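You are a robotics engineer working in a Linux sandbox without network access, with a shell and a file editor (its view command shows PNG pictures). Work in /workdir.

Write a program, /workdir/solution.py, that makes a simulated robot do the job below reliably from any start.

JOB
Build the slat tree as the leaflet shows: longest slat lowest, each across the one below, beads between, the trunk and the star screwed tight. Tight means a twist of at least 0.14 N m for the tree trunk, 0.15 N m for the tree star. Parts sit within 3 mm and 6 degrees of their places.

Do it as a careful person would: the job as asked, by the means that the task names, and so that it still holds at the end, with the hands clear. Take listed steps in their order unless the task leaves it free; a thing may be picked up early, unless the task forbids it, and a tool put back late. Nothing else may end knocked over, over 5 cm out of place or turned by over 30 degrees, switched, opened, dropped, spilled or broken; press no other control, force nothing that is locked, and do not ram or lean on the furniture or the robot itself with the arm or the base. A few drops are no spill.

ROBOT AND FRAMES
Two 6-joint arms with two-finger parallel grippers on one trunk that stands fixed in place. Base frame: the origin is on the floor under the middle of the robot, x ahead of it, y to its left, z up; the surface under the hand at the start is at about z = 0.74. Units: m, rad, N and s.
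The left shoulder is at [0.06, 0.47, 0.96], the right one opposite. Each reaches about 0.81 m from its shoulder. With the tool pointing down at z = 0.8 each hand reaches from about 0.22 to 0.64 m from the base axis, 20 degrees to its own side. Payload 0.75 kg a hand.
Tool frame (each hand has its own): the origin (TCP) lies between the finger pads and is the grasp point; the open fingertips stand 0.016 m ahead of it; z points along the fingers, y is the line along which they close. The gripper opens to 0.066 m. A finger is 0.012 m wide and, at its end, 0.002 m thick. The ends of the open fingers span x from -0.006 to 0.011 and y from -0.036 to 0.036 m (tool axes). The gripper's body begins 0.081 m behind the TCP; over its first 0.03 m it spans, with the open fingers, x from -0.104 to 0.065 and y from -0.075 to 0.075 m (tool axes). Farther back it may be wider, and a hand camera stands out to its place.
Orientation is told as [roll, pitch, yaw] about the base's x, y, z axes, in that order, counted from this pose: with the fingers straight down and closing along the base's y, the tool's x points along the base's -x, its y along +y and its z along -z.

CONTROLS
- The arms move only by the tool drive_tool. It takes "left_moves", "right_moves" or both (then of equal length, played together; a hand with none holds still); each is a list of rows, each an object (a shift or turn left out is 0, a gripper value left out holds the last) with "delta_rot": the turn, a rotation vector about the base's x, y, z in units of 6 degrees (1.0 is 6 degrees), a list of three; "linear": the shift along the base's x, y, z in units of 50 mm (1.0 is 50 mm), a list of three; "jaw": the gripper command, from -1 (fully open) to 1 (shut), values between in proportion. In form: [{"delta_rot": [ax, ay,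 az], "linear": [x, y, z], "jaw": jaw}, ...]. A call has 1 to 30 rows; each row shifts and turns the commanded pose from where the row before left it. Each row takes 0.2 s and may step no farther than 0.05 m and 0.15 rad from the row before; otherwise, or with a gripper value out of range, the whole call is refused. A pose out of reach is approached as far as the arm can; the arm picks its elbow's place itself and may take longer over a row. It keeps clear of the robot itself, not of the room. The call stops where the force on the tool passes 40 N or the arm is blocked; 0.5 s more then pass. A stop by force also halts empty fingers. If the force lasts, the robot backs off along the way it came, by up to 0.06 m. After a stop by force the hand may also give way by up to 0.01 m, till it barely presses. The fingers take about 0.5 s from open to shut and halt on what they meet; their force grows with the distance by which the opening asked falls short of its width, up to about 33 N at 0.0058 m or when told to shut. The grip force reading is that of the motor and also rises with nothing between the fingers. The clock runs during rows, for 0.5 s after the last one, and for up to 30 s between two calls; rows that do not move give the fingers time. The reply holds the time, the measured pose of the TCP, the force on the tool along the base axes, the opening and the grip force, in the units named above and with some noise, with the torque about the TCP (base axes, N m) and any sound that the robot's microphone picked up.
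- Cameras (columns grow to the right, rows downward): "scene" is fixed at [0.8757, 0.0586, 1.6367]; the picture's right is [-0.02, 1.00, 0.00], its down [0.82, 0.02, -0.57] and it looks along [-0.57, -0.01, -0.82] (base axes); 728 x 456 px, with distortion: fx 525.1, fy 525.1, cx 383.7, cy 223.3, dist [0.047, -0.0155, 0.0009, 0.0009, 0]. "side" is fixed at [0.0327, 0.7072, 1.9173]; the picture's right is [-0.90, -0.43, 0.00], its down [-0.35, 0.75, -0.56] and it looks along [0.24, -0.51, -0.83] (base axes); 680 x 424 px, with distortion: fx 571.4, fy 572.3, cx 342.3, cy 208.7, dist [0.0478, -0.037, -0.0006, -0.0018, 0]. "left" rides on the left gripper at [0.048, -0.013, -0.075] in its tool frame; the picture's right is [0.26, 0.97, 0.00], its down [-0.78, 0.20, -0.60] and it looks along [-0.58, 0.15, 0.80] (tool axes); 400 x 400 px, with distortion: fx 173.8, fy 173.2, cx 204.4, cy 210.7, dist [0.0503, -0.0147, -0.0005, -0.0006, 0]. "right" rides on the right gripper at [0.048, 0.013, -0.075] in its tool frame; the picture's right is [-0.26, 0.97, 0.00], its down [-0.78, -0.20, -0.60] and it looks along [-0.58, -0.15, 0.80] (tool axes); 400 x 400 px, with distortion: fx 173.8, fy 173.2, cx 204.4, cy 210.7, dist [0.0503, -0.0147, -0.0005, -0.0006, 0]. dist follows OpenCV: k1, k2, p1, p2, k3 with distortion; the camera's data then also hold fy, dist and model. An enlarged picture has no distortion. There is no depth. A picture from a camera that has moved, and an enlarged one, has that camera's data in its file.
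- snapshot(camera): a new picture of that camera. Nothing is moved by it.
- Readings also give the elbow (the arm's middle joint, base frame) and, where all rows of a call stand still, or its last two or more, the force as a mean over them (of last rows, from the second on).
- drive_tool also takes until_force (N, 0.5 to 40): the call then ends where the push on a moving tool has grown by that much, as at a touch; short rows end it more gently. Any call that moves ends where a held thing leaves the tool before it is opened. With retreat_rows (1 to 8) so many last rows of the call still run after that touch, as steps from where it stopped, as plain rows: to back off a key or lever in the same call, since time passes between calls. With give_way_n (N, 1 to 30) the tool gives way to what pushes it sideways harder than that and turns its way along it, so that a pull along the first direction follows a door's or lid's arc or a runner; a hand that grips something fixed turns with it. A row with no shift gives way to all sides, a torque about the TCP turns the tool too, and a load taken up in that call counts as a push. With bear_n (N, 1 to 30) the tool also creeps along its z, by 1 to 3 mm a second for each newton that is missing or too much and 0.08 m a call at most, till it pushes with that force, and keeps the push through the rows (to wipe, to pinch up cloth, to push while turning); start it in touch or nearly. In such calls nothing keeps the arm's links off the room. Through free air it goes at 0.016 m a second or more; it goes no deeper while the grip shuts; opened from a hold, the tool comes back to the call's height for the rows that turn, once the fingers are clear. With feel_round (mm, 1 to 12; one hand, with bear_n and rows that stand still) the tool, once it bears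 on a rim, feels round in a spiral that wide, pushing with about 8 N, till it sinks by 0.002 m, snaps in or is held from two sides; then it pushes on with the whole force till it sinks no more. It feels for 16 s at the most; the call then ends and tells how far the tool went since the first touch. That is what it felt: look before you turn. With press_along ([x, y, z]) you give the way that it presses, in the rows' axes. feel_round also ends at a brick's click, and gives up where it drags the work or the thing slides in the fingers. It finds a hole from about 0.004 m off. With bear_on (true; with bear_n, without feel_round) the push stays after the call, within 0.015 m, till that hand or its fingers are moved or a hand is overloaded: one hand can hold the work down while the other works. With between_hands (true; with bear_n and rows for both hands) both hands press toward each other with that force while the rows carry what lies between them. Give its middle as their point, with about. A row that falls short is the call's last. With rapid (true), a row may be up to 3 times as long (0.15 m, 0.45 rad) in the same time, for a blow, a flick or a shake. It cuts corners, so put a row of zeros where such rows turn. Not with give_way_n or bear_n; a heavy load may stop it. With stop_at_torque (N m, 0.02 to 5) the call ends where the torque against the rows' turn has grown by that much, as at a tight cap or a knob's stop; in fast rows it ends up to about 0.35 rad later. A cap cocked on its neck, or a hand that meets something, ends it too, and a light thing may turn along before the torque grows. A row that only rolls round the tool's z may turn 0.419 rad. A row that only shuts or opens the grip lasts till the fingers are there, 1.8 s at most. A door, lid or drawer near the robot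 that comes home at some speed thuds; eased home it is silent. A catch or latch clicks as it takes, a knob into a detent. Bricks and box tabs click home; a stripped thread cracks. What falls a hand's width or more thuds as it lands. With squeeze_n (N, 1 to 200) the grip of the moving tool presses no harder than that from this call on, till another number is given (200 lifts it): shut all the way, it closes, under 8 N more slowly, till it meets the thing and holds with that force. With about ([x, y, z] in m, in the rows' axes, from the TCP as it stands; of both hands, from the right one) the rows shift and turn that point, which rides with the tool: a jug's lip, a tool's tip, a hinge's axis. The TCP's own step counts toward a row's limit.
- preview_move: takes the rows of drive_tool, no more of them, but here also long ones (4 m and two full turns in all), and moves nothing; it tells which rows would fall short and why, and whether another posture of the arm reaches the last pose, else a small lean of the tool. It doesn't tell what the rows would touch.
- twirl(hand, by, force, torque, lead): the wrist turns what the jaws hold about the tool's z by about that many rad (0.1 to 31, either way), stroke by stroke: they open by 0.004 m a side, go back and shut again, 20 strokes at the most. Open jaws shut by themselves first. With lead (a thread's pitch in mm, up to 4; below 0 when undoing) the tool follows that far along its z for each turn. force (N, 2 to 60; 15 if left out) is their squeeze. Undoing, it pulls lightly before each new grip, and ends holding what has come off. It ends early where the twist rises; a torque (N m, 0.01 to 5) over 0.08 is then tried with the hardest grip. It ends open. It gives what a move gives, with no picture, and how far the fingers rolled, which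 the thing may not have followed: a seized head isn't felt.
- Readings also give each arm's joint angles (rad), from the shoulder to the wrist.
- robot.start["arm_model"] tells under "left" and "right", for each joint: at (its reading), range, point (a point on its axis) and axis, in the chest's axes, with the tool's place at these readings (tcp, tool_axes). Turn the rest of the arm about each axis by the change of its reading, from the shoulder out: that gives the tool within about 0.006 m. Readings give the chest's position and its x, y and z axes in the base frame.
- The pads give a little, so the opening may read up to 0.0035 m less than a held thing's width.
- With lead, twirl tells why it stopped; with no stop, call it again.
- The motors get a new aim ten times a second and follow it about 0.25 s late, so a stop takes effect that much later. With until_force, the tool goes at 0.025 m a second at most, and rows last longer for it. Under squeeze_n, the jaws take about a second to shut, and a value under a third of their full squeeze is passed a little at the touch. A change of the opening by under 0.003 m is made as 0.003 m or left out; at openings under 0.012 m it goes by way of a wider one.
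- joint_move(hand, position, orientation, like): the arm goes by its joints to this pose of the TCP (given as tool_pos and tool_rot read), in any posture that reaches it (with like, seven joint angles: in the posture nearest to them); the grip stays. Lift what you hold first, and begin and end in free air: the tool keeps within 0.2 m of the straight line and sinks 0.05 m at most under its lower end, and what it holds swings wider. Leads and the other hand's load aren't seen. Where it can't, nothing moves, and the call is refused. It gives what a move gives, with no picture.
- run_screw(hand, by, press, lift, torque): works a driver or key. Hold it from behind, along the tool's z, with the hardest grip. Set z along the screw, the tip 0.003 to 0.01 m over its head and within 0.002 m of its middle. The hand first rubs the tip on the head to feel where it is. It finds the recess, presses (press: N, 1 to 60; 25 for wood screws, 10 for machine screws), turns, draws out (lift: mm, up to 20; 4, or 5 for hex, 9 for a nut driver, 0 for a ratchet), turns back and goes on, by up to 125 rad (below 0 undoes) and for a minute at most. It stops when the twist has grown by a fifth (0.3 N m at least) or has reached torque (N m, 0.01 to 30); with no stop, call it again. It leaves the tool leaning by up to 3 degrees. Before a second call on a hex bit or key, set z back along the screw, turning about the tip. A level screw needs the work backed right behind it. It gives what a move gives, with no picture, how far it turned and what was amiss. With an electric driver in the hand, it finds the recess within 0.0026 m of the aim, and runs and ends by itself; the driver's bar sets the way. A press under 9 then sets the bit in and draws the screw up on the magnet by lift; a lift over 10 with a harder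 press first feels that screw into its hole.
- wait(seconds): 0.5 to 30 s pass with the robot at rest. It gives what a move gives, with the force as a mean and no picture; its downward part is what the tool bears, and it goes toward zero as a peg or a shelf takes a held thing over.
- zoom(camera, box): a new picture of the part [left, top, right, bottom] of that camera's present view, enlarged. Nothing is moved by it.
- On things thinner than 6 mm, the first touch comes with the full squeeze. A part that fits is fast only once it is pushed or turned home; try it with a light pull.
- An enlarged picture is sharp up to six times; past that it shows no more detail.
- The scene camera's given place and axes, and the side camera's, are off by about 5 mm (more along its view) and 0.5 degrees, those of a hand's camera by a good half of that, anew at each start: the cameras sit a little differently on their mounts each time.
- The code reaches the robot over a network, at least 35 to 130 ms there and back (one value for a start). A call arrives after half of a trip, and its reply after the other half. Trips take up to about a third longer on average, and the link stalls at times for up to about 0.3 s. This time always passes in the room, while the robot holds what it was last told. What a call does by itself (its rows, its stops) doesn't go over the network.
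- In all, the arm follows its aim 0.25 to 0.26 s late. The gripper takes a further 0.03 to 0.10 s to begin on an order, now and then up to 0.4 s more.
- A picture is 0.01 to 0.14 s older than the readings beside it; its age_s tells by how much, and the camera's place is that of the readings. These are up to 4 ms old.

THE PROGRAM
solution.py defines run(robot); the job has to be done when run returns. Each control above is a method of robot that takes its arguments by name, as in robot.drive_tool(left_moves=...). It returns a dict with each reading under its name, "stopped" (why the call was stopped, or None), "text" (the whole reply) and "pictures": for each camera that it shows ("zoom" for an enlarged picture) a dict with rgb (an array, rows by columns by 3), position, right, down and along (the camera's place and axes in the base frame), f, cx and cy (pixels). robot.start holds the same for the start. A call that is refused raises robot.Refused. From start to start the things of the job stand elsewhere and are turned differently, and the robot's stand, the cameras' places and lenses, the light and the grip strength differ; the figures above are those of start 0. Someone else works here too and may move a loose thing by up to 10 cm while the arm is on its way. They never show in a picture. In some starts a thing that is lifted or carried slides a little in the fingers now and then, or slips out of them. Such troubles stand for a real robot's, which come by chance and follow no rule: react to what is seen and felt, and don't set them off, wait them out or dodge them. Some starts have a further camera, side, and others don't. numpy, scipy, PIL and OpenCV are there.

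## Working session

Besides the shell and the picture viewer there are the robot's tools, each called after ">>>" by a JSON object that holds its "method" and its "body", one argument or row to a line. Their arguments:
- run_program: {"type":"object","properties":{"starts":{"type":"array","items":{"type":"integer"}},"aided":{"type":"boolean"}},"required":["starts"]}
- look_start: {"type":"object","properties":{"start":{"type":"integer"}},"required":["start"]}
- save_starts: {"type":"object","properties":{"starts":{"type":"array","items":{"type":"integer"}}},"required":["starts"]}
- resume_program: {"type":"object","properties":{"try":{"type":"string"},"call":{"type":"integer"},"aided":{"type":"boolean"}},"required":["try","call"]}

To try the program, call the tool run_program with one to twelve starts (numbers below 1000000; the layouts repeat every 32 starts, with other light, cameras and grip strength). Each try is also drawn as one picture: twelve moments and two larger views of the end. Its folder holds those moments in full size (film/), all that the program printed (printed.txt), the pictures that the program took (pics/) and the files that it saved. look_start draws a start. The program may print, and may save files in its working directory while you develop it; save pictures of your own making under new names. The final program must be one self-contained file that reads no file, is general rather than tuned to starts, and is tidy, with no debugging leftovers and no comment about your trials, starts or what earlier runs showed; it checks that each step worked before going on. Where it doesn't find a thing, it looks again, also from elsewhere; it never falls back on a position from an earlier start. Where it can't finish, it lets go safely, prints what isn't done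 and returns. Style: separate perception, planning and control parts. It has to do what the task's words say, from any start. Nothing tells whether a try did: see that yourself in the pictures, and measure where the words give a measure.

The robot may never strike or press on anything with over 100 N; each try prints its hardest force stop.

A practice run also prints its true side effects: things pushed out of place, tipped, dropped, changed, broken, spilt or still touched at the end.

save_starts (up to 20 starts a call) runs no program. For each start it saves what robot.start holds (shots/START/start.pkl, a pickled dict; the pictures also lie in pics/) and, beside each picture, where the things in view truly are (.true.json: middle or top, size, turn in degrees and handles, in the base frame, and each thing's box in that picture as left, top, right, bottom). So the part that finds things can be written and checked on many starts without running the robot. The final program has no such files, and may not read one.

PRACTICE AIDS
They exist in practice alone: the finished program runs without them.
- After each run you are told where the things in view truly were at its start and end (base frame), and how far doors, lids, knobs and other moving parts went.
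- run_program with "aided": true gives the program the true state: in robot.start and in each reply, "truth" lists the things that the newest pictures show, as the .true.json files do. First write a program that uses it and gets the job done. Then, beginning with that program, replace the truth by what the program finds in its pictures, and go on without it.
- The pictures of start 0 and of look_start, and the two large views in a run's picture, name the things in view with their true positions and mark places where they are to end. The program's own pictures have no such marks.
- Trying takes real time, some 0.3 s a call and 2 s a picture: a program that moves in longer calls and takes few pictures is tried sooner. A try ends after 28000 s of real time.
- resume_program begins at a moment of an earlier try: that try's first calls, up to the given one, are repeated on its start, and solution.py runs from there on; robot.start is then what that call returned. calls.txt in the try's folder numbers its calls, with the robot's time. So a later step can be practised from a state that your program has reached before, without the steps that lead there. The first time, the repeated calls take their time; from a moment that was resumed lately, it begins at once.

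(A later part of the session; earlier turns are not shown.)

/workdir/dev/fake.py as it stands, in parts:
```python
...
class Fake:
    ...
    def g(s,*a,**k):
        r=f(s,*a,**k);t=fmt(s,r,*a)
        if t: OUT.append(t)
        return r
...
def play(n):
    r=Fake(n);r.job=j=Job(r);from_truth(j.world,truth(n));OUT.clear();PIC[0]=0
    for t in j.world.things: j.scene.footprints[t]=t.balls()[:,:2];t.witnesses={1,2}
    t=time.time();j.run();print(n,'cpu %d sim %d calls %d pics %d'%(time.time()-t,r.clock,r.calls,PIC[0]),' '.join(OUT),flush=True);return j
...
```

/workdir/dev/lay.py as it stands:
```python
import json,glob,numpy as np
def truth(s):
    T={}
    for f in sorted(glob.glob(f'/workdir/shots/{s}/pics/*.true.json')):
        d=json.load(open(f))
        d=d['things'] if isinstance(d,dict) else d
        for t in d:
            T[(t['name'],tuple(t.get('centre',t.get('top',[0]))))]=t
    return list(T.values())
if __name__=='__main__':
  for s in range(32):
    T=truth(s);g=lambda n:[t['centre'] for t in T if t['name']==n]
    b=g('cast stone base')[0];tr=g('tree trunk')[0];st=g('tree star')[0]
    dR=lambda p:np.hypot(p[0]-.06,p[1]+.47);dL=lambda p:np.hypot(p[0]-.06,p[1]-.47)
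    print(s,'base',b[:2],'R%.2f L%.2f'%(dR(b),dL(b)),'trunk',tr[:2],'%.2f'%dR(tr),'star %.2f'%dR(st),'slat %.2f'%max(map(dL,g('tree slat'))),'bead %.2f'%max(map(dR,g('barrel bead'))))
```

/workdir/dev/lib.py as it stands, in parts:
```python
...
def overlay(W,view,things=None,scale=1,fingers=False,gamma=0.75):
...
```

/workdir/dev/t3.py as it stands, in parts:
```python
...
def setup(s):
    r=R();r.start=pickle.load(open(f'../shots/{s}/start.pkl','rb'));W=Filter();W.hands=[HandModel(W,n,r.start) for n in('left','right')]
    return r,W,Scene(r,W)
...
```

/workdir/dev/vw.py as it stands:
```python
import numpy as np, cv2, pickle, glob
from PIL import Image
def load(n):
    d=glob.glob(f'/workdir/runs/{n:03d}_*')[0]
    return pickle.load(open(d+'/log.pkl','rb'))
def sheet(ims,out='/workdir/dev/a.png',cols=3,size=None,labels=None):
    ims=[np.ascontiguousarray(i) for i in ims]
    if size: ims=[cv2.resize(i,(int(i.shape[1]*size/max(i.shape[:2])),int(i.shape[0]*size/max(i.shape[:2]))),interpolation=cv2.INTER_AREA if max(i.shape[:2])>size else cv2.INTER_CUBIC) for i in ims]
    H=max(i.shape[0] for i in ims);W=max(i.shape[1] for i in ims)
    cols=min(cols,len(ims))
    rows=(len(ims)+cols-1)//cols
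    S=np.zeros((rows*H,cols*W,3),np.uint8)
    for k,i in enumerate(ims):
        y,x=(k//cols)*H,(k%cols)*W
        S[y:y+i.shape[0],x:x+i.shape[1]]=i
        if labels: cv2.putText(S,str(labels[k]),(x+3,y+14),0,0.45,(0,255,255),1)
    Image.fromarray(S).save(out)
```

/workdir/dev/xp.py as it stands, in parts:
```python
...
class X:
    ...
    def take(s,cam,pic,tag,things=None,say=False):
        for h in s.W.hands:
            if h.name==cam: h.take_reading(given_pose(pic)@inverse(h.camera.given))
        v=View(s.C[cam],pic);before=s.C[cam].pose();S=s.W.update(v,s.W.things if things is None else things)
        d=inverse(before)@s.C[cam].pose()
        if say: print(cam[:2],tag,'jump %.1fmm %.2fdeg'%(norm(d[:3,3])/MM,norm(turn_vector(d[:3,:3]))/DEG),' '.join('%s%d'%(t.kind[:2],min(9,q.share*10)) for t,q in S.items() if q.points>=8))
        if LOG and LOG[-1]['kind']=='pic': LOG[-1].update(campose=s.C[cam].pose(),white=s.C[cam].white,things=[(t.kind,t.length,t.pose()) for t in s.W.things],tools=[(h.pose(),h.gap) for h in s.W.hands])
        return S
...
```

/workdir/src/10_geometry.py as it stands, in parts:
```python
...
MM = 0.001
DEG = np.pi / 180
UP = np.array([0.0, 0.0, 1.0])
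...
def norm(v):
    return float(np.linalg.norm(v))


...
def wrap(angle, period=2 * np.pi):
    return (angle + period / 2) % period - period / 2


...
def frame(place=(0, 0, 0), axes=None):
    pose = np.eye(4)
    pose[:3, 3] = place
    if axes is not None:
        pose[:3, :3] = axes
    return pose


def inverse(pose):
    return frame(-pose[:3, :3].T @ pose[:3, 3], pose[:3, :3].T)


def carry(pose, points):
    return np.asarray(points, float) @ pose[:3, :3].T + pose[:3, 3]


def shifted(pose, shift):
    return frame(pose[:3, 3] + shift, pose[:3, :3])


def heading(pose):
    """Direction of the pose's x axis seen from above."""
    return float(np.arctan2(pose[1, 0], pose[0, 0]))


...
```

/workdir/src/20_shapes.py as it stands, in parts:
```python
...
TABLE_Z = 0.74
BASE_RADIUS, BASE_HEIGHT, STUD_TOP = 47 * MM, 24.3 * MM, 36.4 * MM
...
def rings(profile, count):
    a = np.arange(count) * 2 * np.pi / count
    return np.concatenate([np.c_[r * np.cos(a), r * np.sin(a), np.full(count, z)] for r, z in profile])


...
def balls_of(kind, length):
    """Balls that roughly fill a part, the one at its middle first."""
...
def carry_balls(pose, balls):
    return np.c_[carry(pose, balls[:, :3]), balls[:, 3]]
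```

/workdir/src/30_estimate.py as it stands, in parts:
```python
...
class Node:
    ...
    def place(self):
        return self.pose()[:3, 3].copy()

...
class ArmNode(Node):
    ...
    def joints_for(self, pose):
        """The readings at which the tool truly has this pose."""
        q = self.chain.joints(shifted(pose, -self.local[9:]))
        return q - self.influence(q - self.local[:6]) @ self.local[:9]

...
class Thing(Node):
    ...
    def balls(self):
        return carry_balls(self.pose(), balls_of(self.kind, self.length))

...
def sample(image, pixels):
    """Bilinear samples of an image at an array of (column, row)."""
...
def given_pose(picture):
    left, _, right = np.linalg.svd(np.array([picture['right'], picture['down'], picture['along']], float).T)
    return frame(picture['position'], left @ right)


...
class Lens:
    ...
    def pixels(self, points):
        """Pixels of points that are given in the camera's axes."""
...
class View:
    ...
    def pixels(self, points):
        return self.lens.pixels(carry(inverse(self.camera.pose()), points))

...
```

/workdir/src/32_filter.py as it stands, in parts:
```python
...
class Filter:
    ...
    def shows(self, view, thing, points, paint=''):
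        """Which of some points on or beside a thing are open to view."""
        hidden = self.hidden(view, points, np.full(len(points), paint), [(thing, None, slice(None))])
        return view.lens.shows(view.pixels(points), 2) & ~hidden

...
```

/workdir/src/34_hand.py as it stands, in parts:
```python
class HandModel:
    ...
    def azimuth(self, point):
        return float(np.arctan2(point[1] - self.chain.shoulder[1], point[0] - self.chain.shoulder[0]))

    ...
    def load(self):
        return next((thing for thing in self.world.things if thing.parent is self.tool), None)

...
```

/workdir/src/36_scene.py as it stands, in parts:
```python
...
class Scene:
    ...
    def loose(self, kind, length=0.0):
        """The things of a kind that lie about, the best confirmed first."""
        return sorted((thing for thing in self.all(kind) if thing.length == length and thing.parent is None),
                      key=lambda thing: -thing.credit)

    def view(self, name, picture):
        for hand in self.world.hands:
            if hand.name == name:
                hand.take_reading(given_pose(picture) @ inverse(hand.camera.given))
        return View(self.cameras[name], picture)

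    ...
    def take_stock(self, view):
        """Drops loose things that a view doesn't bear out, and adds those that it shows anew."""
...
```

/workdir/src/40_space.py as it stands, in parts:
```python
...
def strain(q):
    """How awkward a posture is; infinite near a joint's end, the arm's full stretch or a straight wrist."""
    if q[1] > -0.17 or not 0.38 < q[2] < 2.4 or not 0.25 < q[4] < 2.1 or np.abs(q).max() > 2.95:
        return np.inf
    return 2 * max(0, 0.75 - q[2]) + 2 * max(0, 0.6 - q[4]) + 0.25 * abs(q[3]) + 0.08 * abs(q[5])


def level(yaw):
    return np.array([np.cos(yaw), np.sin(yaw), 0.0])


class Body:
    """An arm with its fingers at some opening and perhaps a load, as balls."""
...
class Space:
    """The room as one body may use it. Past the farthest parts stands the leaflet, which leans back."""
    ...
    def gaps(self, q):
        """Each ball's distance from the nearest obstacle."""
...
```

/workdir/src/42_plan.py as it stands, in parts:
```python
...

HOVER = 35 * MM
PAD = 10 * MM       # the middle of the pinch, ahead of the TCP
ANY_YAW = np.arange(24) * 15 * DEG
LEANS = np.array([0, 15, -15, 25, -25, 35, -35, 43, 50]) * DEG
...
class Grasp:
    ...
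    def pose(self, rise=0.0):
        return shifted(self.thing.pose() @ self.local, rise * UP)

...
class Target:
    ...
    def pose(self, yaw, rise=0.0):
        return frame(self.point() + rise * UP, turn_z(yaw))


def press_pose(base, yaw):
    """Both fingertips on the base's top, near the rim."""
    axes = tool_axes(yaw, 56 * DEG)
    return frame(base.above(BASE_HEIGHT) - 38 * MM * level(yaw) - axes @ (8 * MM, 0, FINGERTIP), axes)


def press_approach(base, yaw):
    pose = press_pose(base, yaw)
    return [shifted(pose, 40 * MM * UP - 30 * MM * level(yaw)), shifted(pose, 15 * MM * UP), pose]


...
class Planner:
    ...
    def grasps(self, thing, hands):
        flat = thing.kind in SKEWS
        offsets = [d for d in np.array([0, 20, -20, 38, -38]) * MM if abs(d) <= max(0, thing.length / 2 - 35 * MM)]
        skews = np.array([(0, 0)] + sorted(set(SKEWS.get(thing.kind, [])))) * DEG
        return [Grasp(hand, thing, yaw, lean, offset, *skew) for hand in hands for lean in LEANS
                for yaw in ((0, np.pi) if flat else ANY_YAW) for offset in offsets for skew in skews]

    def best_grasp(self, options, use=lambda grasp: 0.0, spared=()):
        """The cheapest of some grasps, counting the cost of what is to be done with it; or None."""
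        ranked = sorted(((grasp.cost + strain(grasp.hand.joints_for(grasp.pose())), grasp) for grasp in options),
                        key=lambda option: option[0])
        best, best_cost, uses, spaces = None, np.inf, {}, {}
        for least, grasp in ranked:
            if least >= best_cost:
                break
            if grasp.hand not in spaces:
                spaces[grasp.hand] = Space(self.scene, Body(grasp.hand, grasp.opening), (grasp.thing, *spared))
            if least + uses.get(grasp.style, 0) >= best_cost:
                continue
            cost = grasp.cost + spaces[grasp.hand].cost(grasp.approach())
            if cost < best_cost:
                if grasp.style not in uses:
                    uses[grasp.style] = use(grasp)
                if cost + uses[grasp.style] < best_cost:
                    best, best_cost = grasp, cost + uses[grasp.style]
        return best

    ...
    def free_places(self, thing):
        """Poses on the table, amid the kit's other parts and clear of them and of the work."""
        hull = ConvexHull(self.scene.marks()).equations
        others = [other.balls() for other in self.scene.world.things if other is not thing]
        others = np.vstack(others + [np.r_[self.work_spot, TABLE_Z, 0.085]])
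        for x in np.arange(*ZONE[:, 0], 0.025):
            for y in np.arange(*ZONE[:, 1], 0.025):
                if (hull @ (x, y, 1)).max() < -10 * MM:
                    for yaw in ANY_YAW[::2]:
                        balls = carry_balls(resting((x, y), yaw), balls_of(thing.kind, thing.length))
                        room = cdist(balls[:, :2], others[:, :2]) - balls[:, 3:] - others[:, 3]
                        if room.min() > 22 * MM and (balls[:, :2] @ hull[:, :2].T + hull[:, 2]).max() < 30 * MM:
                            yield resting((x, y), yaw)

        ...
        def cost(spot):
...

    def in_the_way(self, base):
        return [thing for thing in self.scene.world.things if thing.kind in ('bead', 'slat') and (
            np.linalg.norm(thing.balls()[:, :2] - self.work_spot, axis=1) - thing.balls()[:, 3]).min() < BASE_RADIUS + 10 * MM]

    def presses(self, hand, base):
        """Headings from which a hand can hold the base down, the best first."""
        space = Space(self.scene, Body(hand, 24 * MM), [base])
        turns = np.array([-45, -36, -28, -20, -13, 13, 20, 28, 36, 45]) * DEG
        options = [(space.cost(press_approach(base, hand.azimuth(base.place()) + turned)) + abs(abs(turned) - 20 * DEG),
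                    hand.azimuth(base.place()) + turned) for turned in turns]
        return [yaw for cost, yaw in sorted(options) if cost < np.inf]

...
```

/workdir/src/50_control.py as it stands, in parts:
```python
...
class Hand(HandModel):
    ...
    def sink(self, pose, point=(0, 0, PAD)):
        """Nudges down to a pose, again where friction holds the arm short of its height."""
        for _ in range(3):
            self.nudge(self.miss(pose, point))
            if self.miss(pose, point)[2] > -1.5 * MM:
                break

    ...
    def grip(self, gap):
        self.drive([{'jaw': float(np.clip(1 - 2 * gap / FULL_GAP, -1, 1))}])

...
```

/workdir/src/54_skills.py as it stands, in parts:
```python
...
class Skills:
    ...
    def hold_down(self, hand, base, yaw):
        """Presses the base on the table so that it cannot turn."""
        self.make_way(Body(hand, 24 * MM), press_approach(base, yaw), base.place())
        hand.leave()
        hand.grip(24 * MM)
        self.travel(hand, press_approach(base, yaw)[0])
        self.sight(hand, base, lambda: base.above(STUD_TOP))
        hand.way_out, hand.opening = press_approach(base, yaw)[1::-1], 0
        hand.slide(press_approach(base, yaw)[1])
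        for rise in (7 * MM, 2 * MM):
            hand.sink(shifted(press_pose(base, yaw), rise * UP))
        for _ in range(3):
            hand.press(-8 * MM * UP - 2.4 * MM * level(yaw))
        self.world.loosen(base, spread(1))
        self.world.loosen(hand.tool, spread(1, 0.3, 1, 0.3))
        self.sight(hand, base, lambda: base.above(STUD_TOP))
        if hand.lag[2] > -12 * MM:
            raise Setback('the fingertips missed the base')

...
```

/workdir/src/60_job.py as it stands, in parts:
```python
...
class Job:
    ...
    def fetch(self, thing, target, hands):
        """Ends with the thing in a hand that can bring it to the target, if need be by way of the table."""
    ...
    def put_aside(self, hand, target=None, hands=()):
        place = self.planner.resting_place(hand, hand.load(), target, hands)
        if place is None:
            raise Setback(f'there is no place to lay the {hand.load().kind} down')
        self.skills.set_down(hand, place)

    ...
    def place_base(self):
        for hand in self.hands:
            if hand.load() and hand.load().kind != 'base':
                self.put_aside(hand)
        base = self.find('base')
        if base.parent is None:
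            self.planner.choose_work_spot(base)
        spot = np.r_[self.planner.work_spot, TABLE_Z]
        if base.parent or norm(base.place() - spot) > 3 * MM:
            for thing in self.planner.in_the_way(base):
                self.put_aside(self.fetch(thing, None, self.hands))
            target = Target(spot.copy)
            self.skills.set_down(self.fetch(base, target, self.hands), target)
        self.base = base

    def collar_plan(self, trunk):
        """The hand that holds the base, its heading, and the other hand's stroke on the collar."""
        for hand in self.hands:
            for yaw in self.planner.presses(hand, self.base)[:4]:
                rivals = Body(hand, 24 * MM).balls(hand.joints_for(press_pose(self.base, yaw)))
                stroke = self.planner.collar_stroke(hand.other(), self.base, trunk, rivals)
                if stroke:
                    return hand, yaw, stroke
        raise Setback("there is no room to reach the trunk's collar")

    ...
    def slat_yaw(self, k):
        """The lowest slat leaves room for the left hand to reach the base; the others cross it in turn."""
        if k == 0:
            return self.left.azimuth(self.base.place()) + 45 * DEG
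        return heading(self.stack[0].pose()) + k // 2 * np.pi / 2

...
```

```bash
cd /workdir/dev; cat > t4.py <<'E'
from fake import *
def why(space,pose):
    q=space.hand.joints_for(pose);g=space.gaps(q);k=g.argmin();b=space.body.balls(q)[k]
    return 'str %.1f gap %.0f ball %d %s'%(strain(q),g[k]/MM,k,b*1000//1)
if __name__=='__main__':
  j=play(19)
  print([(t.kind,t.place()[:2]) for t in j.scene.loose('bead')],j.planner.work_spot)
  j=play(0)
  sp=Space(j.scene,Body(j.left,.024),[j.base]);a=j.left.azimuth(j.base.place());print([(wrap(heading(s.pose())-a,np.pi)/DEG) for s in j.stack[::2]])
  for t in (-28,-20,-13,-8,8,13,20): print(t,[why(sp,p) for p in press_approach(j.base,a+t*DEG)])
E
OMP_NUM_THREADS=1 python t4.py | grep -v "^To\|^Not"
```

```text
19 cpu 4 sim 420 calls 172 pics 123 ba:R0 down(0.34,-0.04) tr:R15 collar[l -28|56 56 36] sl190:L25 be:R0 sl165:L25
[('bead', array([ 0.22, -0.08])), ('bead', array([ 0.32, -0.23])), ('bead', array([ 0.43, -0.15])), ('bead', array([ 0.39, -0.24]))] [ 0.34 -0.04]
0 cpu 6 sim 903 calls 385 pics 249 be:R0 down(0.35,-0.17) ba:R15 down(0.35,-0.05) tr:R25 collar[l -28|63 56 36] sl190:L35 be:R0 sl165:L35 be:R0 sl140:L-35 be:L25 sl115:L35 be:R0 sl90:L35 be:R0 sl65:L-35 st:R0 down(0.40,-0.19)
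[45.0, -44.999999999999986, 45.0, -44.999999999999986, 45.0, -45.0]
-28 ['str 0.6 gap -2 ball 57 [366.  20. 821.   4.]', 'str 0.7 gap -10 ball 45 [375.  21. 824.   9.]', 'str 0.7 gap -7 ball 41 [381.  33. 824.  13.]']
-20 ['str 0.8 gap 1 ball 57 [356.  21. 821.   4.]', 'str 0.9 gap -8 ball 45 [365.  24. 824.   9.]', 'str 0.9 gap -3 ball 41 [369.  36. 824.  13.]']
-13 ['str 1.0 gap 9 ball 57 [348.  20. 821.   4.]', 'str 1.1 gap -3 ball 45 [356.  24. 824.   9.]', 'str 1.1 gap 3 ball 41 [358.  37. 824.  13.]']
-8 ['str 1.2 gap 14 ball 61 [343.  14. 815.   3.]', 'str 1.2 gap 4 ball 45 [349.  24. 824.   9.]', 'str 1.2 gap 6 ball 41 [351.  37. 824.  13.]']
8 ['str 1.2 gap 5 ball 20 [206.  44. 861.  21.]', 'str 1.2 gap -1 ball 58 [319. -27. 796.   4.]', 'str 1.2 gap 2 ball 50 [303. -15. 799.   7.]']
13 ['str 1.0 gap 5 ball 20 [199.  30. 861.  21.]', 'str 1.1 gap -5 ball 54 [309. -25. 804.   5.]', 'str 1.1 gap -4 ball 50 [300. -20. 799.   7.]']
20 ['str 0.8 gap 2 ball 60 [294. -16. 809.   3.]', 'str 0.9 gap -9 ball 54 [307. -31. 804.   5.]', 'str 0.9 gap -8 ball 46 [285. -22. 809.   9.]']
```

```bash
cd /workdir; python - <<'E'
p='src/42_plan.py';s=open(p).read()
s=s.replace('''    return [shifted(pose, 40 * MM * UP - 30 * MM * level(yaw)), shifted(pose, 15 * MM * UP), pose]''','''    return [shifted(pose, MM * (up * UP - back * level(yaw))) for up, back in ((35, 55), (14, 10), (7, 2), (2, 0))]''')
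s=s.replace('''HOVER = 35 * MM
''','''HOVER = 35 * MM
PRESS_GAP = 14 * MM
''')
s=s.replace('''        space = Space(self.scene, Body(hand, 24 * MM), [base])
        turns = np.array([-45, -36, -28, -20, -13, 13, 20, 28, 36, 45]) * DEG
        options = [(space.cost(press_approach(base, hand.azimuth(base.place()) + turned)) + abs(abs(turned) - 20 * DEG),
                    hand.azimuth(base.place()) + turned) for turned in turns]
''','''        space, azimuth = Space(self.scene, Body(hand, PRESS_GAP), [base]), hand.azimuth(base.place())
        options = [(space.cost(press_approach(base, azimuth + turned)) + 1.5 * abs(turned), azimuth + turned)
                   for turned in np.arange(-60, 61, 4) * DEG if abs(turned) > 10 * DEG]
''')
s=s.replace('''    def best_grasp(self, options, use=lambda grasp: 0.0, spared=()):''','''    def best_grasp(self, options, use=lambda grasp: 0.0, spared=(), rivals=None):''').replace("(grasp.thing, *spared))","(grasp.thing, *spared), rivals)")
a=s.index('    def in_the_way');b=s.index('    def presses')
s=s[:a]+'''    def tree_balls(self):
        """The room that the tree will take."""
        foot = np.r_[self.work_spot, TABLE_Z]
        return np.vstack([carry_balls(frame(foot), balls_of('base', 0)), np.c_[foot + rings([(0.07, 0.075)], 14), np.full(14, 0.022)],
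                          [np.r_[foot + z * UP, radius] for z, radius in ((0.11, 0.06), (0.15, 0.045), (0.19, 0.03))]])

    def in_the_way(self):
        """The beads and slats that lie where the base is to stand, or that the tree would bar from the hands."""
        def barred(thing):
            balls = thing.balls()
            room = (np.linalg.norm(balls[:, :2] - self.work_spot, axis=1) - balls[:, 3]).min() - BASE_RADIUS
            return room < 10 * MM or (room < 0.12 and not self.best_grasp(self.grasps(thing, self.hands), rivals=self.tree_balls()))

        return [thing for thing in self.scene.world.things if thing.kind in ('bead', 'slat') and thing.parent is None and barred(thing)]

'''+s[b:]
s=s.replace("np.r_[self.work_spot, TABLE_Z, 0.085]","np.r_[self.work_spot, TABLE_Z, 0.11]")
open(p,'w').write(s)
p='src/54_skills.py';s=open(p).read()
s=s.replace('Body(hand, 24 * MM)','Body(hand, PRESS_GAP)').replace('hand.grip(24 * MM)','hand.grip(PRESS_GAP)').replace('''        for rise in (7 * MM, 2 * MM):
            hand.sink(shifted(press_pose(base, yaw), rise * UP))
''','''        for pose in press_approach(base, yaw)[2:]:
            hand.sink(pose)
''')
open(p,'w').write(s)
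p='src/60_job.py';s=open(p).read()
s=s.replace('Body(hand, 24 * MM)','Body(hand, PRESS_GAP)').replace('''        if base.parent or norm(base.place() - spot) > 3 * MM:
            for thing in self.planner.in_the_way(base):
                self.put_aside(self.fetch(thing, None, self.hands))
''','''        if base.parent is None:
            for thing in self.planner.in_the_way():
                self.put_aside(self.fetch(thing, None, self.hands))
        if base.parent or norm(base.place() - spot) > 3 * MM:
''').replace('''            return self.left.azimuth(self.base.place()) + 45 * DEG''','''            return (self.planner.presses(self.left, self.base) + [self.left.azimuth(self.base.place())])[0] + 45 * DEG''').replace("self.planner.presses(hand, self.base)[:4]","self.planner.presses(hand, self.base)[:12:2]")
open(p,'w').write(s)
E
cd dev; export OMP_NUM_THREADS=1; (python fake.py $(seq -s, 0 15) > f1.txt 2>&1 &  python fake.py $(seq -s, 16 31) > f2.txt 2>&1; wait); cat f1.txt f2.txt | grep -v "^The tree\|^Not done" | uniq
```

```text
0 cpu 6 sim 1018 calls 427 pics 240 be:R0 down(0.35,-0.19) ba:R15 down(0.35,-0.05) tr:R25 collar[l -24|63 56 36] sl190:L25 be:R0 sl165:L43 be:L25 sl140:L-25 be:R0 sl115:L43 be:R0 sl90:L25 be:R0 sl65:L43 st:R0
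1 cpu 7 sim 1060 calls 446 pics 239 be:R0 down(0.40,-0.14) be:R0 down(0.45,-0.09) ba:L25 down(0.32,-0.03) tr:R15 collar[l -20|63 56 36] sl190:L25 be:R0 sl165:L-35 be:R0 sl140:L15~ be:R0 sl115:L-35 be:R0 sl90:L-15 be:R0 sl65:L-35 st:R0
To thread part 5 of the stack: the slat is out of reach
2 cpu 8 sim 523 calls 214 pics 143 be:R15 down(0.28,-0.19) ba:R0 down(0.34,-0.04) tr:R0 collar[l -12|72 56 36] sl190:L25 be:R0 sl165:L35 be:R0
3 cpu 10 sim 1204 calls 518 pics 272 be:R0 down(0.48,-0.17) be:R0 down(0.30,0.06) be:R0 down(0.50,-0.09) ba:L25 down(0.35,-0.10) tr:R25 collar[l -28|63 56 36] sl190:L35 be:R15 sl165:L35~ down(0.40,0.11) sl165:R25-20 be:R0 sl140:L35 be:R15 sl115:L0 down(0.38,0.11) sl115:R25 be:R15 sl90:L35 be:R0 sl65:L0 down(0.33,0.08) sl65:R15 st:R0
4 cpu 6 sim 999 calls 415 pics 233 be:R0 down(0.45,-0.19) tr:R25 collar[l -20|63 56 36] sl190:L25 be:R0 sl165:L25 be:R0 sl140:L15 be:R0 sl115:L-25 be:R0 sl90:L15 be:R0 sl65:L-25 st:R0
To set the base within reach: there is no place to lay the bead down
To clear the hands: there is no place to lay the bead down
5 cpu 2 sim 112 calls 42 pics 86 be:R0 down(0.26,0.06) be:R0
To set the base within reach: there is no place to lay the bead down
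To clear the hands: there is no place to lay the bead down
6 cpu 2 sim 112 calls 41 pics 86 be:R0 down(0.33,-0.19) be:R-15
To thread part 3 of the stack: there is no place to lay the slat down
7 cpu 4 sim 407 calls 165 pics 116 ba:L15 down(0.36,-0.06) tr:R35 collar[l -28|63 56 36] sl190:L35 be:R0 sl165:L43~ down(0.63,0.23)
To thread part 3 of the stack: there is no place to lay the slat down
8 cpu 4 sim 443 calls 183 pics 122 be:R0 down(0.30,-0.19) ba:L15 down(0.37,-0.06) tr:R25 collar[l -28|63 56 36] sl190:L35 be:R15 sl165:L15 down(0.53,0.21)
To set the base within reach: there is no place to lay the bead down
To clear the hands: there is no place to lay the bead down
9 cpu 2 sim 105 calls 41 pics 86 be:R0 down(0.30,0.06) be:R0
To set the base within reach: there is no place to lay the bead down
To clear the hands: there is no place to lay the bead down
10 cpu 1 sim 105 calls 41 pics 86 be:R15 down(0.38,0.08) be:R0
11 cpu 6 sim 956 calls 405 pics 232 ba:R0 down(0.34,-0.04) tr:R15 collar[l -12|72 56 36] sl190:L25 be:R0 sl165:L35 be:R0 sl140:R15~ be:R0 sl115:L35 be:R0 sl90:L15 be:R0 sl65:L25 st:R0
12 cpu 6 sim 979 calls 412 pics 237 ba:L15 down(0.35,-0.05) tr:R25 collar[l -24|63 56 36] sl190:L25 be:R0 sl165:L50~ be:R0 sl140:L-25 be:R15 sl115:L43 be:R15 sl90:L25 be:R0 sl65:L50 st:R0~
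To set the base within reach: the right hand has no free way
13 cpu 10 sim 1070 calls 449 pics 252 be:L0 down(0.35,0.11) VIANone be:R0 down(0.45,-0.14) ba:L15 down(0.34,-0.04) tr:R35 collar[l -12|72 56 36] sl190:L25 be:R0 sl165:L35 be:L25 sl140:L25 be:R0 sl115:L35 be:R0 sl90:L-25 be:R0 sl65:L-35 st:R0
To screw the star tight: the star does not come tight
14 cpu 9 sim 2326 calls 1072 pics 577 be:R0 down(0.30,-0.19) ba:R15 down(0.35,-0.05) tr:R0 collar[l -24|63 56 36] sl190:L25 be:R0 sl165:L43 be:R0 sl140:L25-20~ be:R0 sl115:L50 be:R0 sl90:L25 be:R0 sl65:L50 st:R0
To set the base within reach: there is no place to lay the bead down
To clear the hands: there is no place to lay the bead down
15 cpu 2 sim 70 calls 24 pics 80 be:R0
16 cpu 7 sim 1058 calls 447 pics 249 be:R0 down(0.40,-0.17) be:R0 down(0.43,-0.22) ba:L15 down(0.34,-0.04) tr:R25 collar[l -12|72 56 36] sl190:L25 be:R0 sl165:L35 be:R15 sl140:L-25 be:R0 sl115:L-35 be:R0 sl90:L-25 be:R0 sl65:L35 st:R0
To screw the star tight: the star does not come tight
17 cpu 10 sim 2381 calls 1086 pics 583 be:R-25 down(0.28,0.08) be:R-15 down(0.35,-0.24) ba:R15 down(0.35,-0.05) tr:R0 collar[l -24|63 56 36] sl190:L25 be:R0 sl165:L43 be:R0 sl140:L43-20~ be:L25 sl115:L43 be:R0 sl90:L-25 be:R0 sl65:L43 st:R0
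18 cpu 8 sim 1103 calls 464 pics 252 be:L-25 down(0.26,0.11) be:R0 down(0.38,-0.17) be:R-25 down(0.43,-0.17) ba:L0 down(0.33,-0.03) tr:R25 collar[l -15|72 56 36] sl190:L25 be:R0 sl165:L-35 be:L15 sl140:L15~ be:R15 sl115:L-35 be:R0 sl90:L-25 be:R0 sl65:L-35 st:R0~
19 cpu 7 sim 1047 calls 445 pics 241 be:R15 down(0.28,0.11) be:R0 down(0.35,-0.19) ba:R0 down(0.34,-0.04) tr:R15 collar[l -12|72 56 36] sl190:L25 be:R0 sl165:L35 be:R0 sl140:L25~ be:R15 sl115:L35 be:R0 sl90:L-25 be:R0 sl65:L-35 st:R0
20 cpu 7 sim 1061 calls 448 pics 249 be:R0 down(0.33,-0.19) be:R0 down(0.38,-0.17) ba:R15 down(0.33,-0.03) tr:R15 collar[l -15|72 56 36] sl190:L25 be:R0 sl165:L35 be:R0 sl140:L25~ be:R0 sl115:L-25 be:R0 sl90:L15 be:R-15 sl65:L-35 st:R0
To screw the star tight: the star does not come tight
21 cpu 10 sim 2386 calls 1102 pics 583 be:R0 down(0.45,-0.14) be:R0 down(0.48,-0.09) ba:R0 down(0.34,-0.04) tr:R0 collar[l -12|72 56 36] sl190:L25 be:R0 sl165:L35 be:R0 sl140:L50-20~ be:R0 sl115:L-35 be:R0 sl90:L25 be:R0 sl65:L35 st:R0
22 cpu 8 sim 1100 calls 463 pics 255 be:L15 down(0.48,0.03) be:R0 down(0.35,-0.19) be:R0 down(0.40,-0.19) ba:L15 down(0.33,-0.03) tr:R15 collar[l -15|63 56 36] sl190:L25 be:R0 sl165:L-35 be:L15 sl140:L-15~ be:R0 sl115:L-25 be:R0 sl90:L-25 be:R0 sl65:L-35 st:R0
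To thread part 5 of the stack: the slat is out of reach
23 cpu 8 sim 553 calls 232 pics 151 be:L-25 down(0.26,0.06) be:R0 down(0.45,-0.17) ba:L25 down(0.36,-0.05) tr:R25 collar[l -23|63 56 36] sl190:L25 be:R0 sl165:L50 be:R0
To set the base within reach: there is no place to lay the bead down
To clear the hands: there is no place to lay the bead down
24 cpu 1 sim 70 calls 24 pics 80 be:R0
25 cpu 7 sim 1059 calls 447 pics 244 be:R0 down(0.48,-0.14) ba:L15 down(0.36,-0.05) tr:R43 collar[l -24|63 56 36] sl190:L25 be:R0 sl165:L50-38~ be:R0 sl140:L25 be:R0 sl115:L50 be:R0 sl90:L25 be:R0 sl65:L50 st:R50 down(0.50,-0.14) st:R0
To thread part 3 of the stack: there is no place to lay the slat down
26 cpu 4 sim 397 calls 164 pics 117 ba:R15 down(0.38,-0.07) tr:R43 collar[l -28|63 56 36] sl190:L35 be:R0 sl165:L43~ down(0.50,0.18)
To set the base within reach: there is no place to lay the bead down
To clear the hands: there is no place to lay the bead down
27 cpu 2 sim 70 calls 24 pics 80 be:R0
To thread part 5 of the stack: the right hand has no free way
To clear the hands: the right hand has no free way
28 cpu 6 sim 546 calls 220 pics 164 ba:R0 down(0.35,-0.05) tr:R0 collar[l -24|63 56 36] sl190:L25 be:R0 sl165:L43~ be:R0 sl140:R0 VIANone VIANone VIANone VIANone VIANone VIANone VIANone VIANone VIANone VIANone down(0.38,-0.27)
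29 cpu 7 sim 1044 calls 445 pics 248 be:R0 down(0.40,-0.17) be:R0 down(0.45,-0.17) ba:L15 down(0.34,-0.04) tr:R25 collar[l -12|72 56 36] sl190:L25 be:R0 sl165:L35 be:R0 sl140:L25 be:R0 sl115:L35 be:R0 sl90:L-25 be:R0 sl65:L-35 st:R0~
To screw the star tight: the star does not come tight
30 cpu 9 sim 2293 calls 1050 pics 571 ba:R0 down(0.35,-0.05) tr:R0 collar[l -23|63 56 36] sl190:L25 be:R0 sl165:L43 be:R15 sl140:R35-20~ be:R0 sl115:L50 be:R0 sl90:L-25 be:R-15 sl65:L50 st:R0
To thread part 3 of the stack: there is no place to lay the slat down
31 cpu 5 sim 444 calls 183 pics 123 be:R15 down(0.55,-0.19) ba:L35 down(0.41,-0.10) tr:R43 collar[l -28|72 56 36] sl190:L43 be:R0 sl165:L43-20~ down(0.65,0.13)
```

```bash
cd /workdir/dev; python - <<'E'
from lib import *
from t3 import setup
ims=[]
for s in (2,23):
  r,W,S=setup(s)
  for c in ('scene','side'):
    v=S.view(c,r.start['pictures'][c]);S.take_stock(v)
  for c in ('scene','side'):
    v=S.view(c,r.start['pictures'][c]);im=overlay(W,v,scale=1,gamma=.55)
    for z,col in ((.835,(255,0,0)),(.80,(0,255,255))):
      for y in np.arange(-.65,.66,.03):
        p=v.pixels(np.array([.195,y,z]));cv2.circle(im,tuple(int(a) for a in p),1,col,-1)
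    ims.append(im)
sheet(ims,cols=2)
E
```

```text
(no output)
```

View /workdir/dev/a.png

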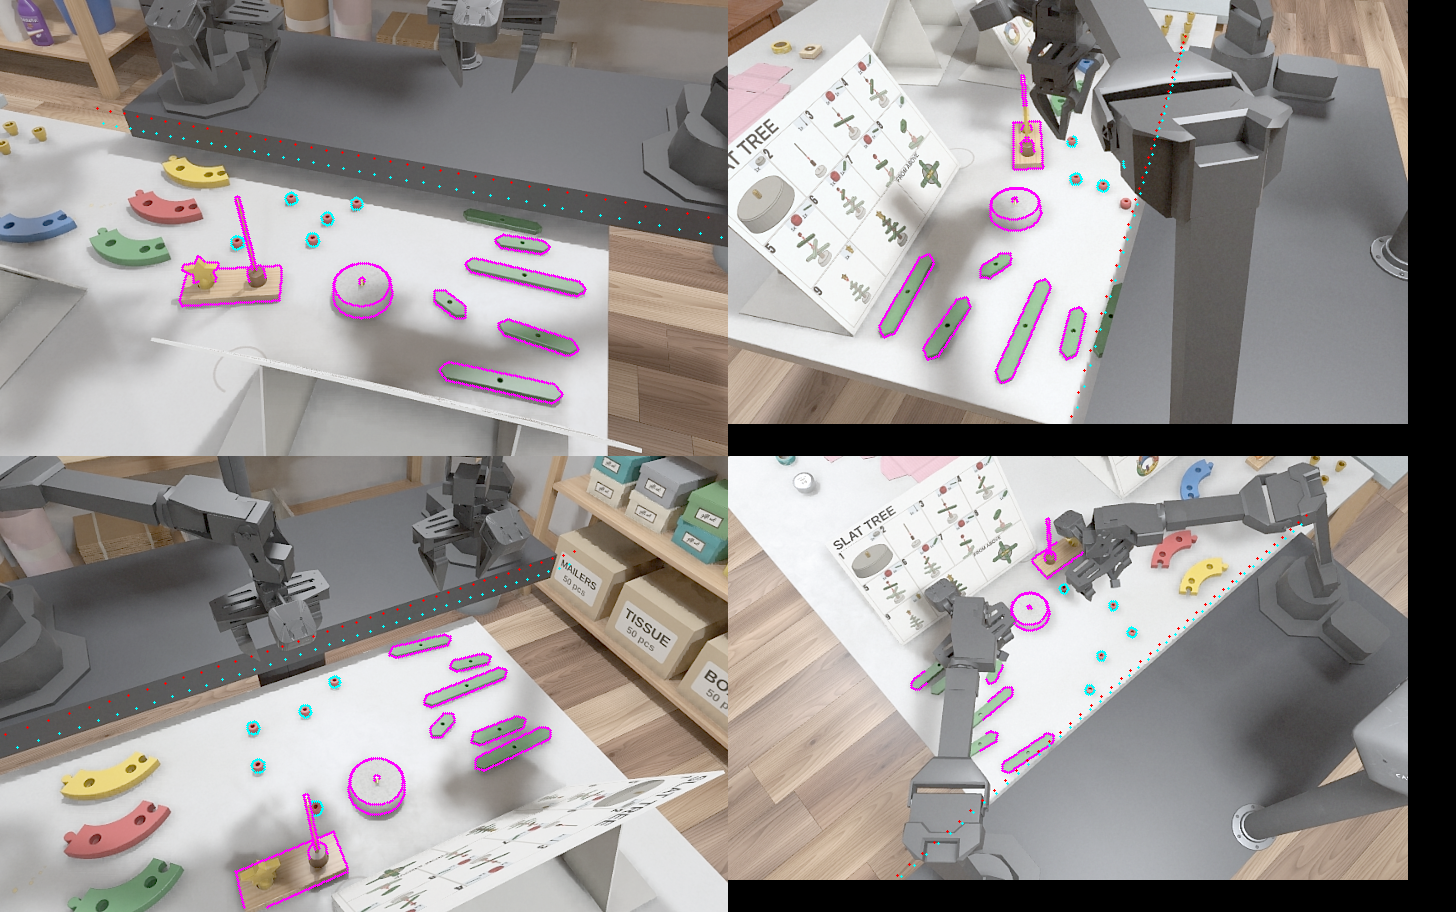

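```bash
cd /workdir/dev; python - <<'E'
from lib import *
# score (x,z) of a y-parallel edge over all starts, separately for scene and side cameras
xs=np.arange(.15,.21,.002);zs=np.arange(.76,.87,.002);tot={c:np.zeros((len(xs),len(zs))) for c in('scene','side')}
for s in range(32):
  st=pickle.load(open(f'../shots/{s}/start.pkl','rb'))
  for c in('scene','side'):
    if c not in st['pictures']: continue
    p=st['pictures'][c];L=Lens(p);P=inverse(given_pose(p));g=np.log(cv2.GaussianBlur(p['rgb'].mean(-1).astype(np.float32),(0,0),1.5)+10)
    G=np.hypot(cv2.Sobel(g,-1,1,0),cv2.Sobel(g,-1,0,1))
    pts=np.stack(np.meshgrid(xs,np.arange(-.6,.6,.02),zs,indexing='ij'),-1);px=L.pixels(carry(P,pts));v=np.minimum(sample(G,px),.6)*L.shows(px,3)
    tot[c]+=v.mean(1)
ims=[cv2.applyColorMap(cv2.resize((255*(t-t.min())/(np.ptp(t))).astype(np.uint8).T[::-1],None,fx=8,fy=8,interpolation=0),cv2.COLORMAP_JET)[...,::-1] for t in (tot['scene'],tot['side'],tot['scene']/tot['scene'].max()+tot['side']/tot['side'].max())]
sheet(ims)
t=tot['scene']/tot['scene'].max()+tot['side']/tot['side'].max();t[:,zs<.81]=0;i,j=np.unravel_index(t.argmax(),t.shape);print(xs[i],zs[j])
from lay import truth
print(sorted((round(min(t['centre'][0] for t in truth(s) if t['name']=='tree slat'),3),s) for s in range(32))[:10])
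print(sorted((round(min(t['centre'][0] for t in truth(s) if t['name']=='barrel bead'),3),s) for s in range(32))[:10])
E
```

```text
0.18000000000000002 0.8420000000000001
[(0.19, 2), (0.224, 23), (0.228, 6), (0.236, 22), (0.237, 14), (0.24, 18), (0.242, 30), (0.247, 17), (0.253, 5), (0.255, 19)]
[(0.217, 18), (0.221, 2), (0.221, 19), (0.231, 22), (0.231, 30), (0.241, 23), (0.242, 5), (0.249, 8), (0.249, 17), (0.277, 14)]
```

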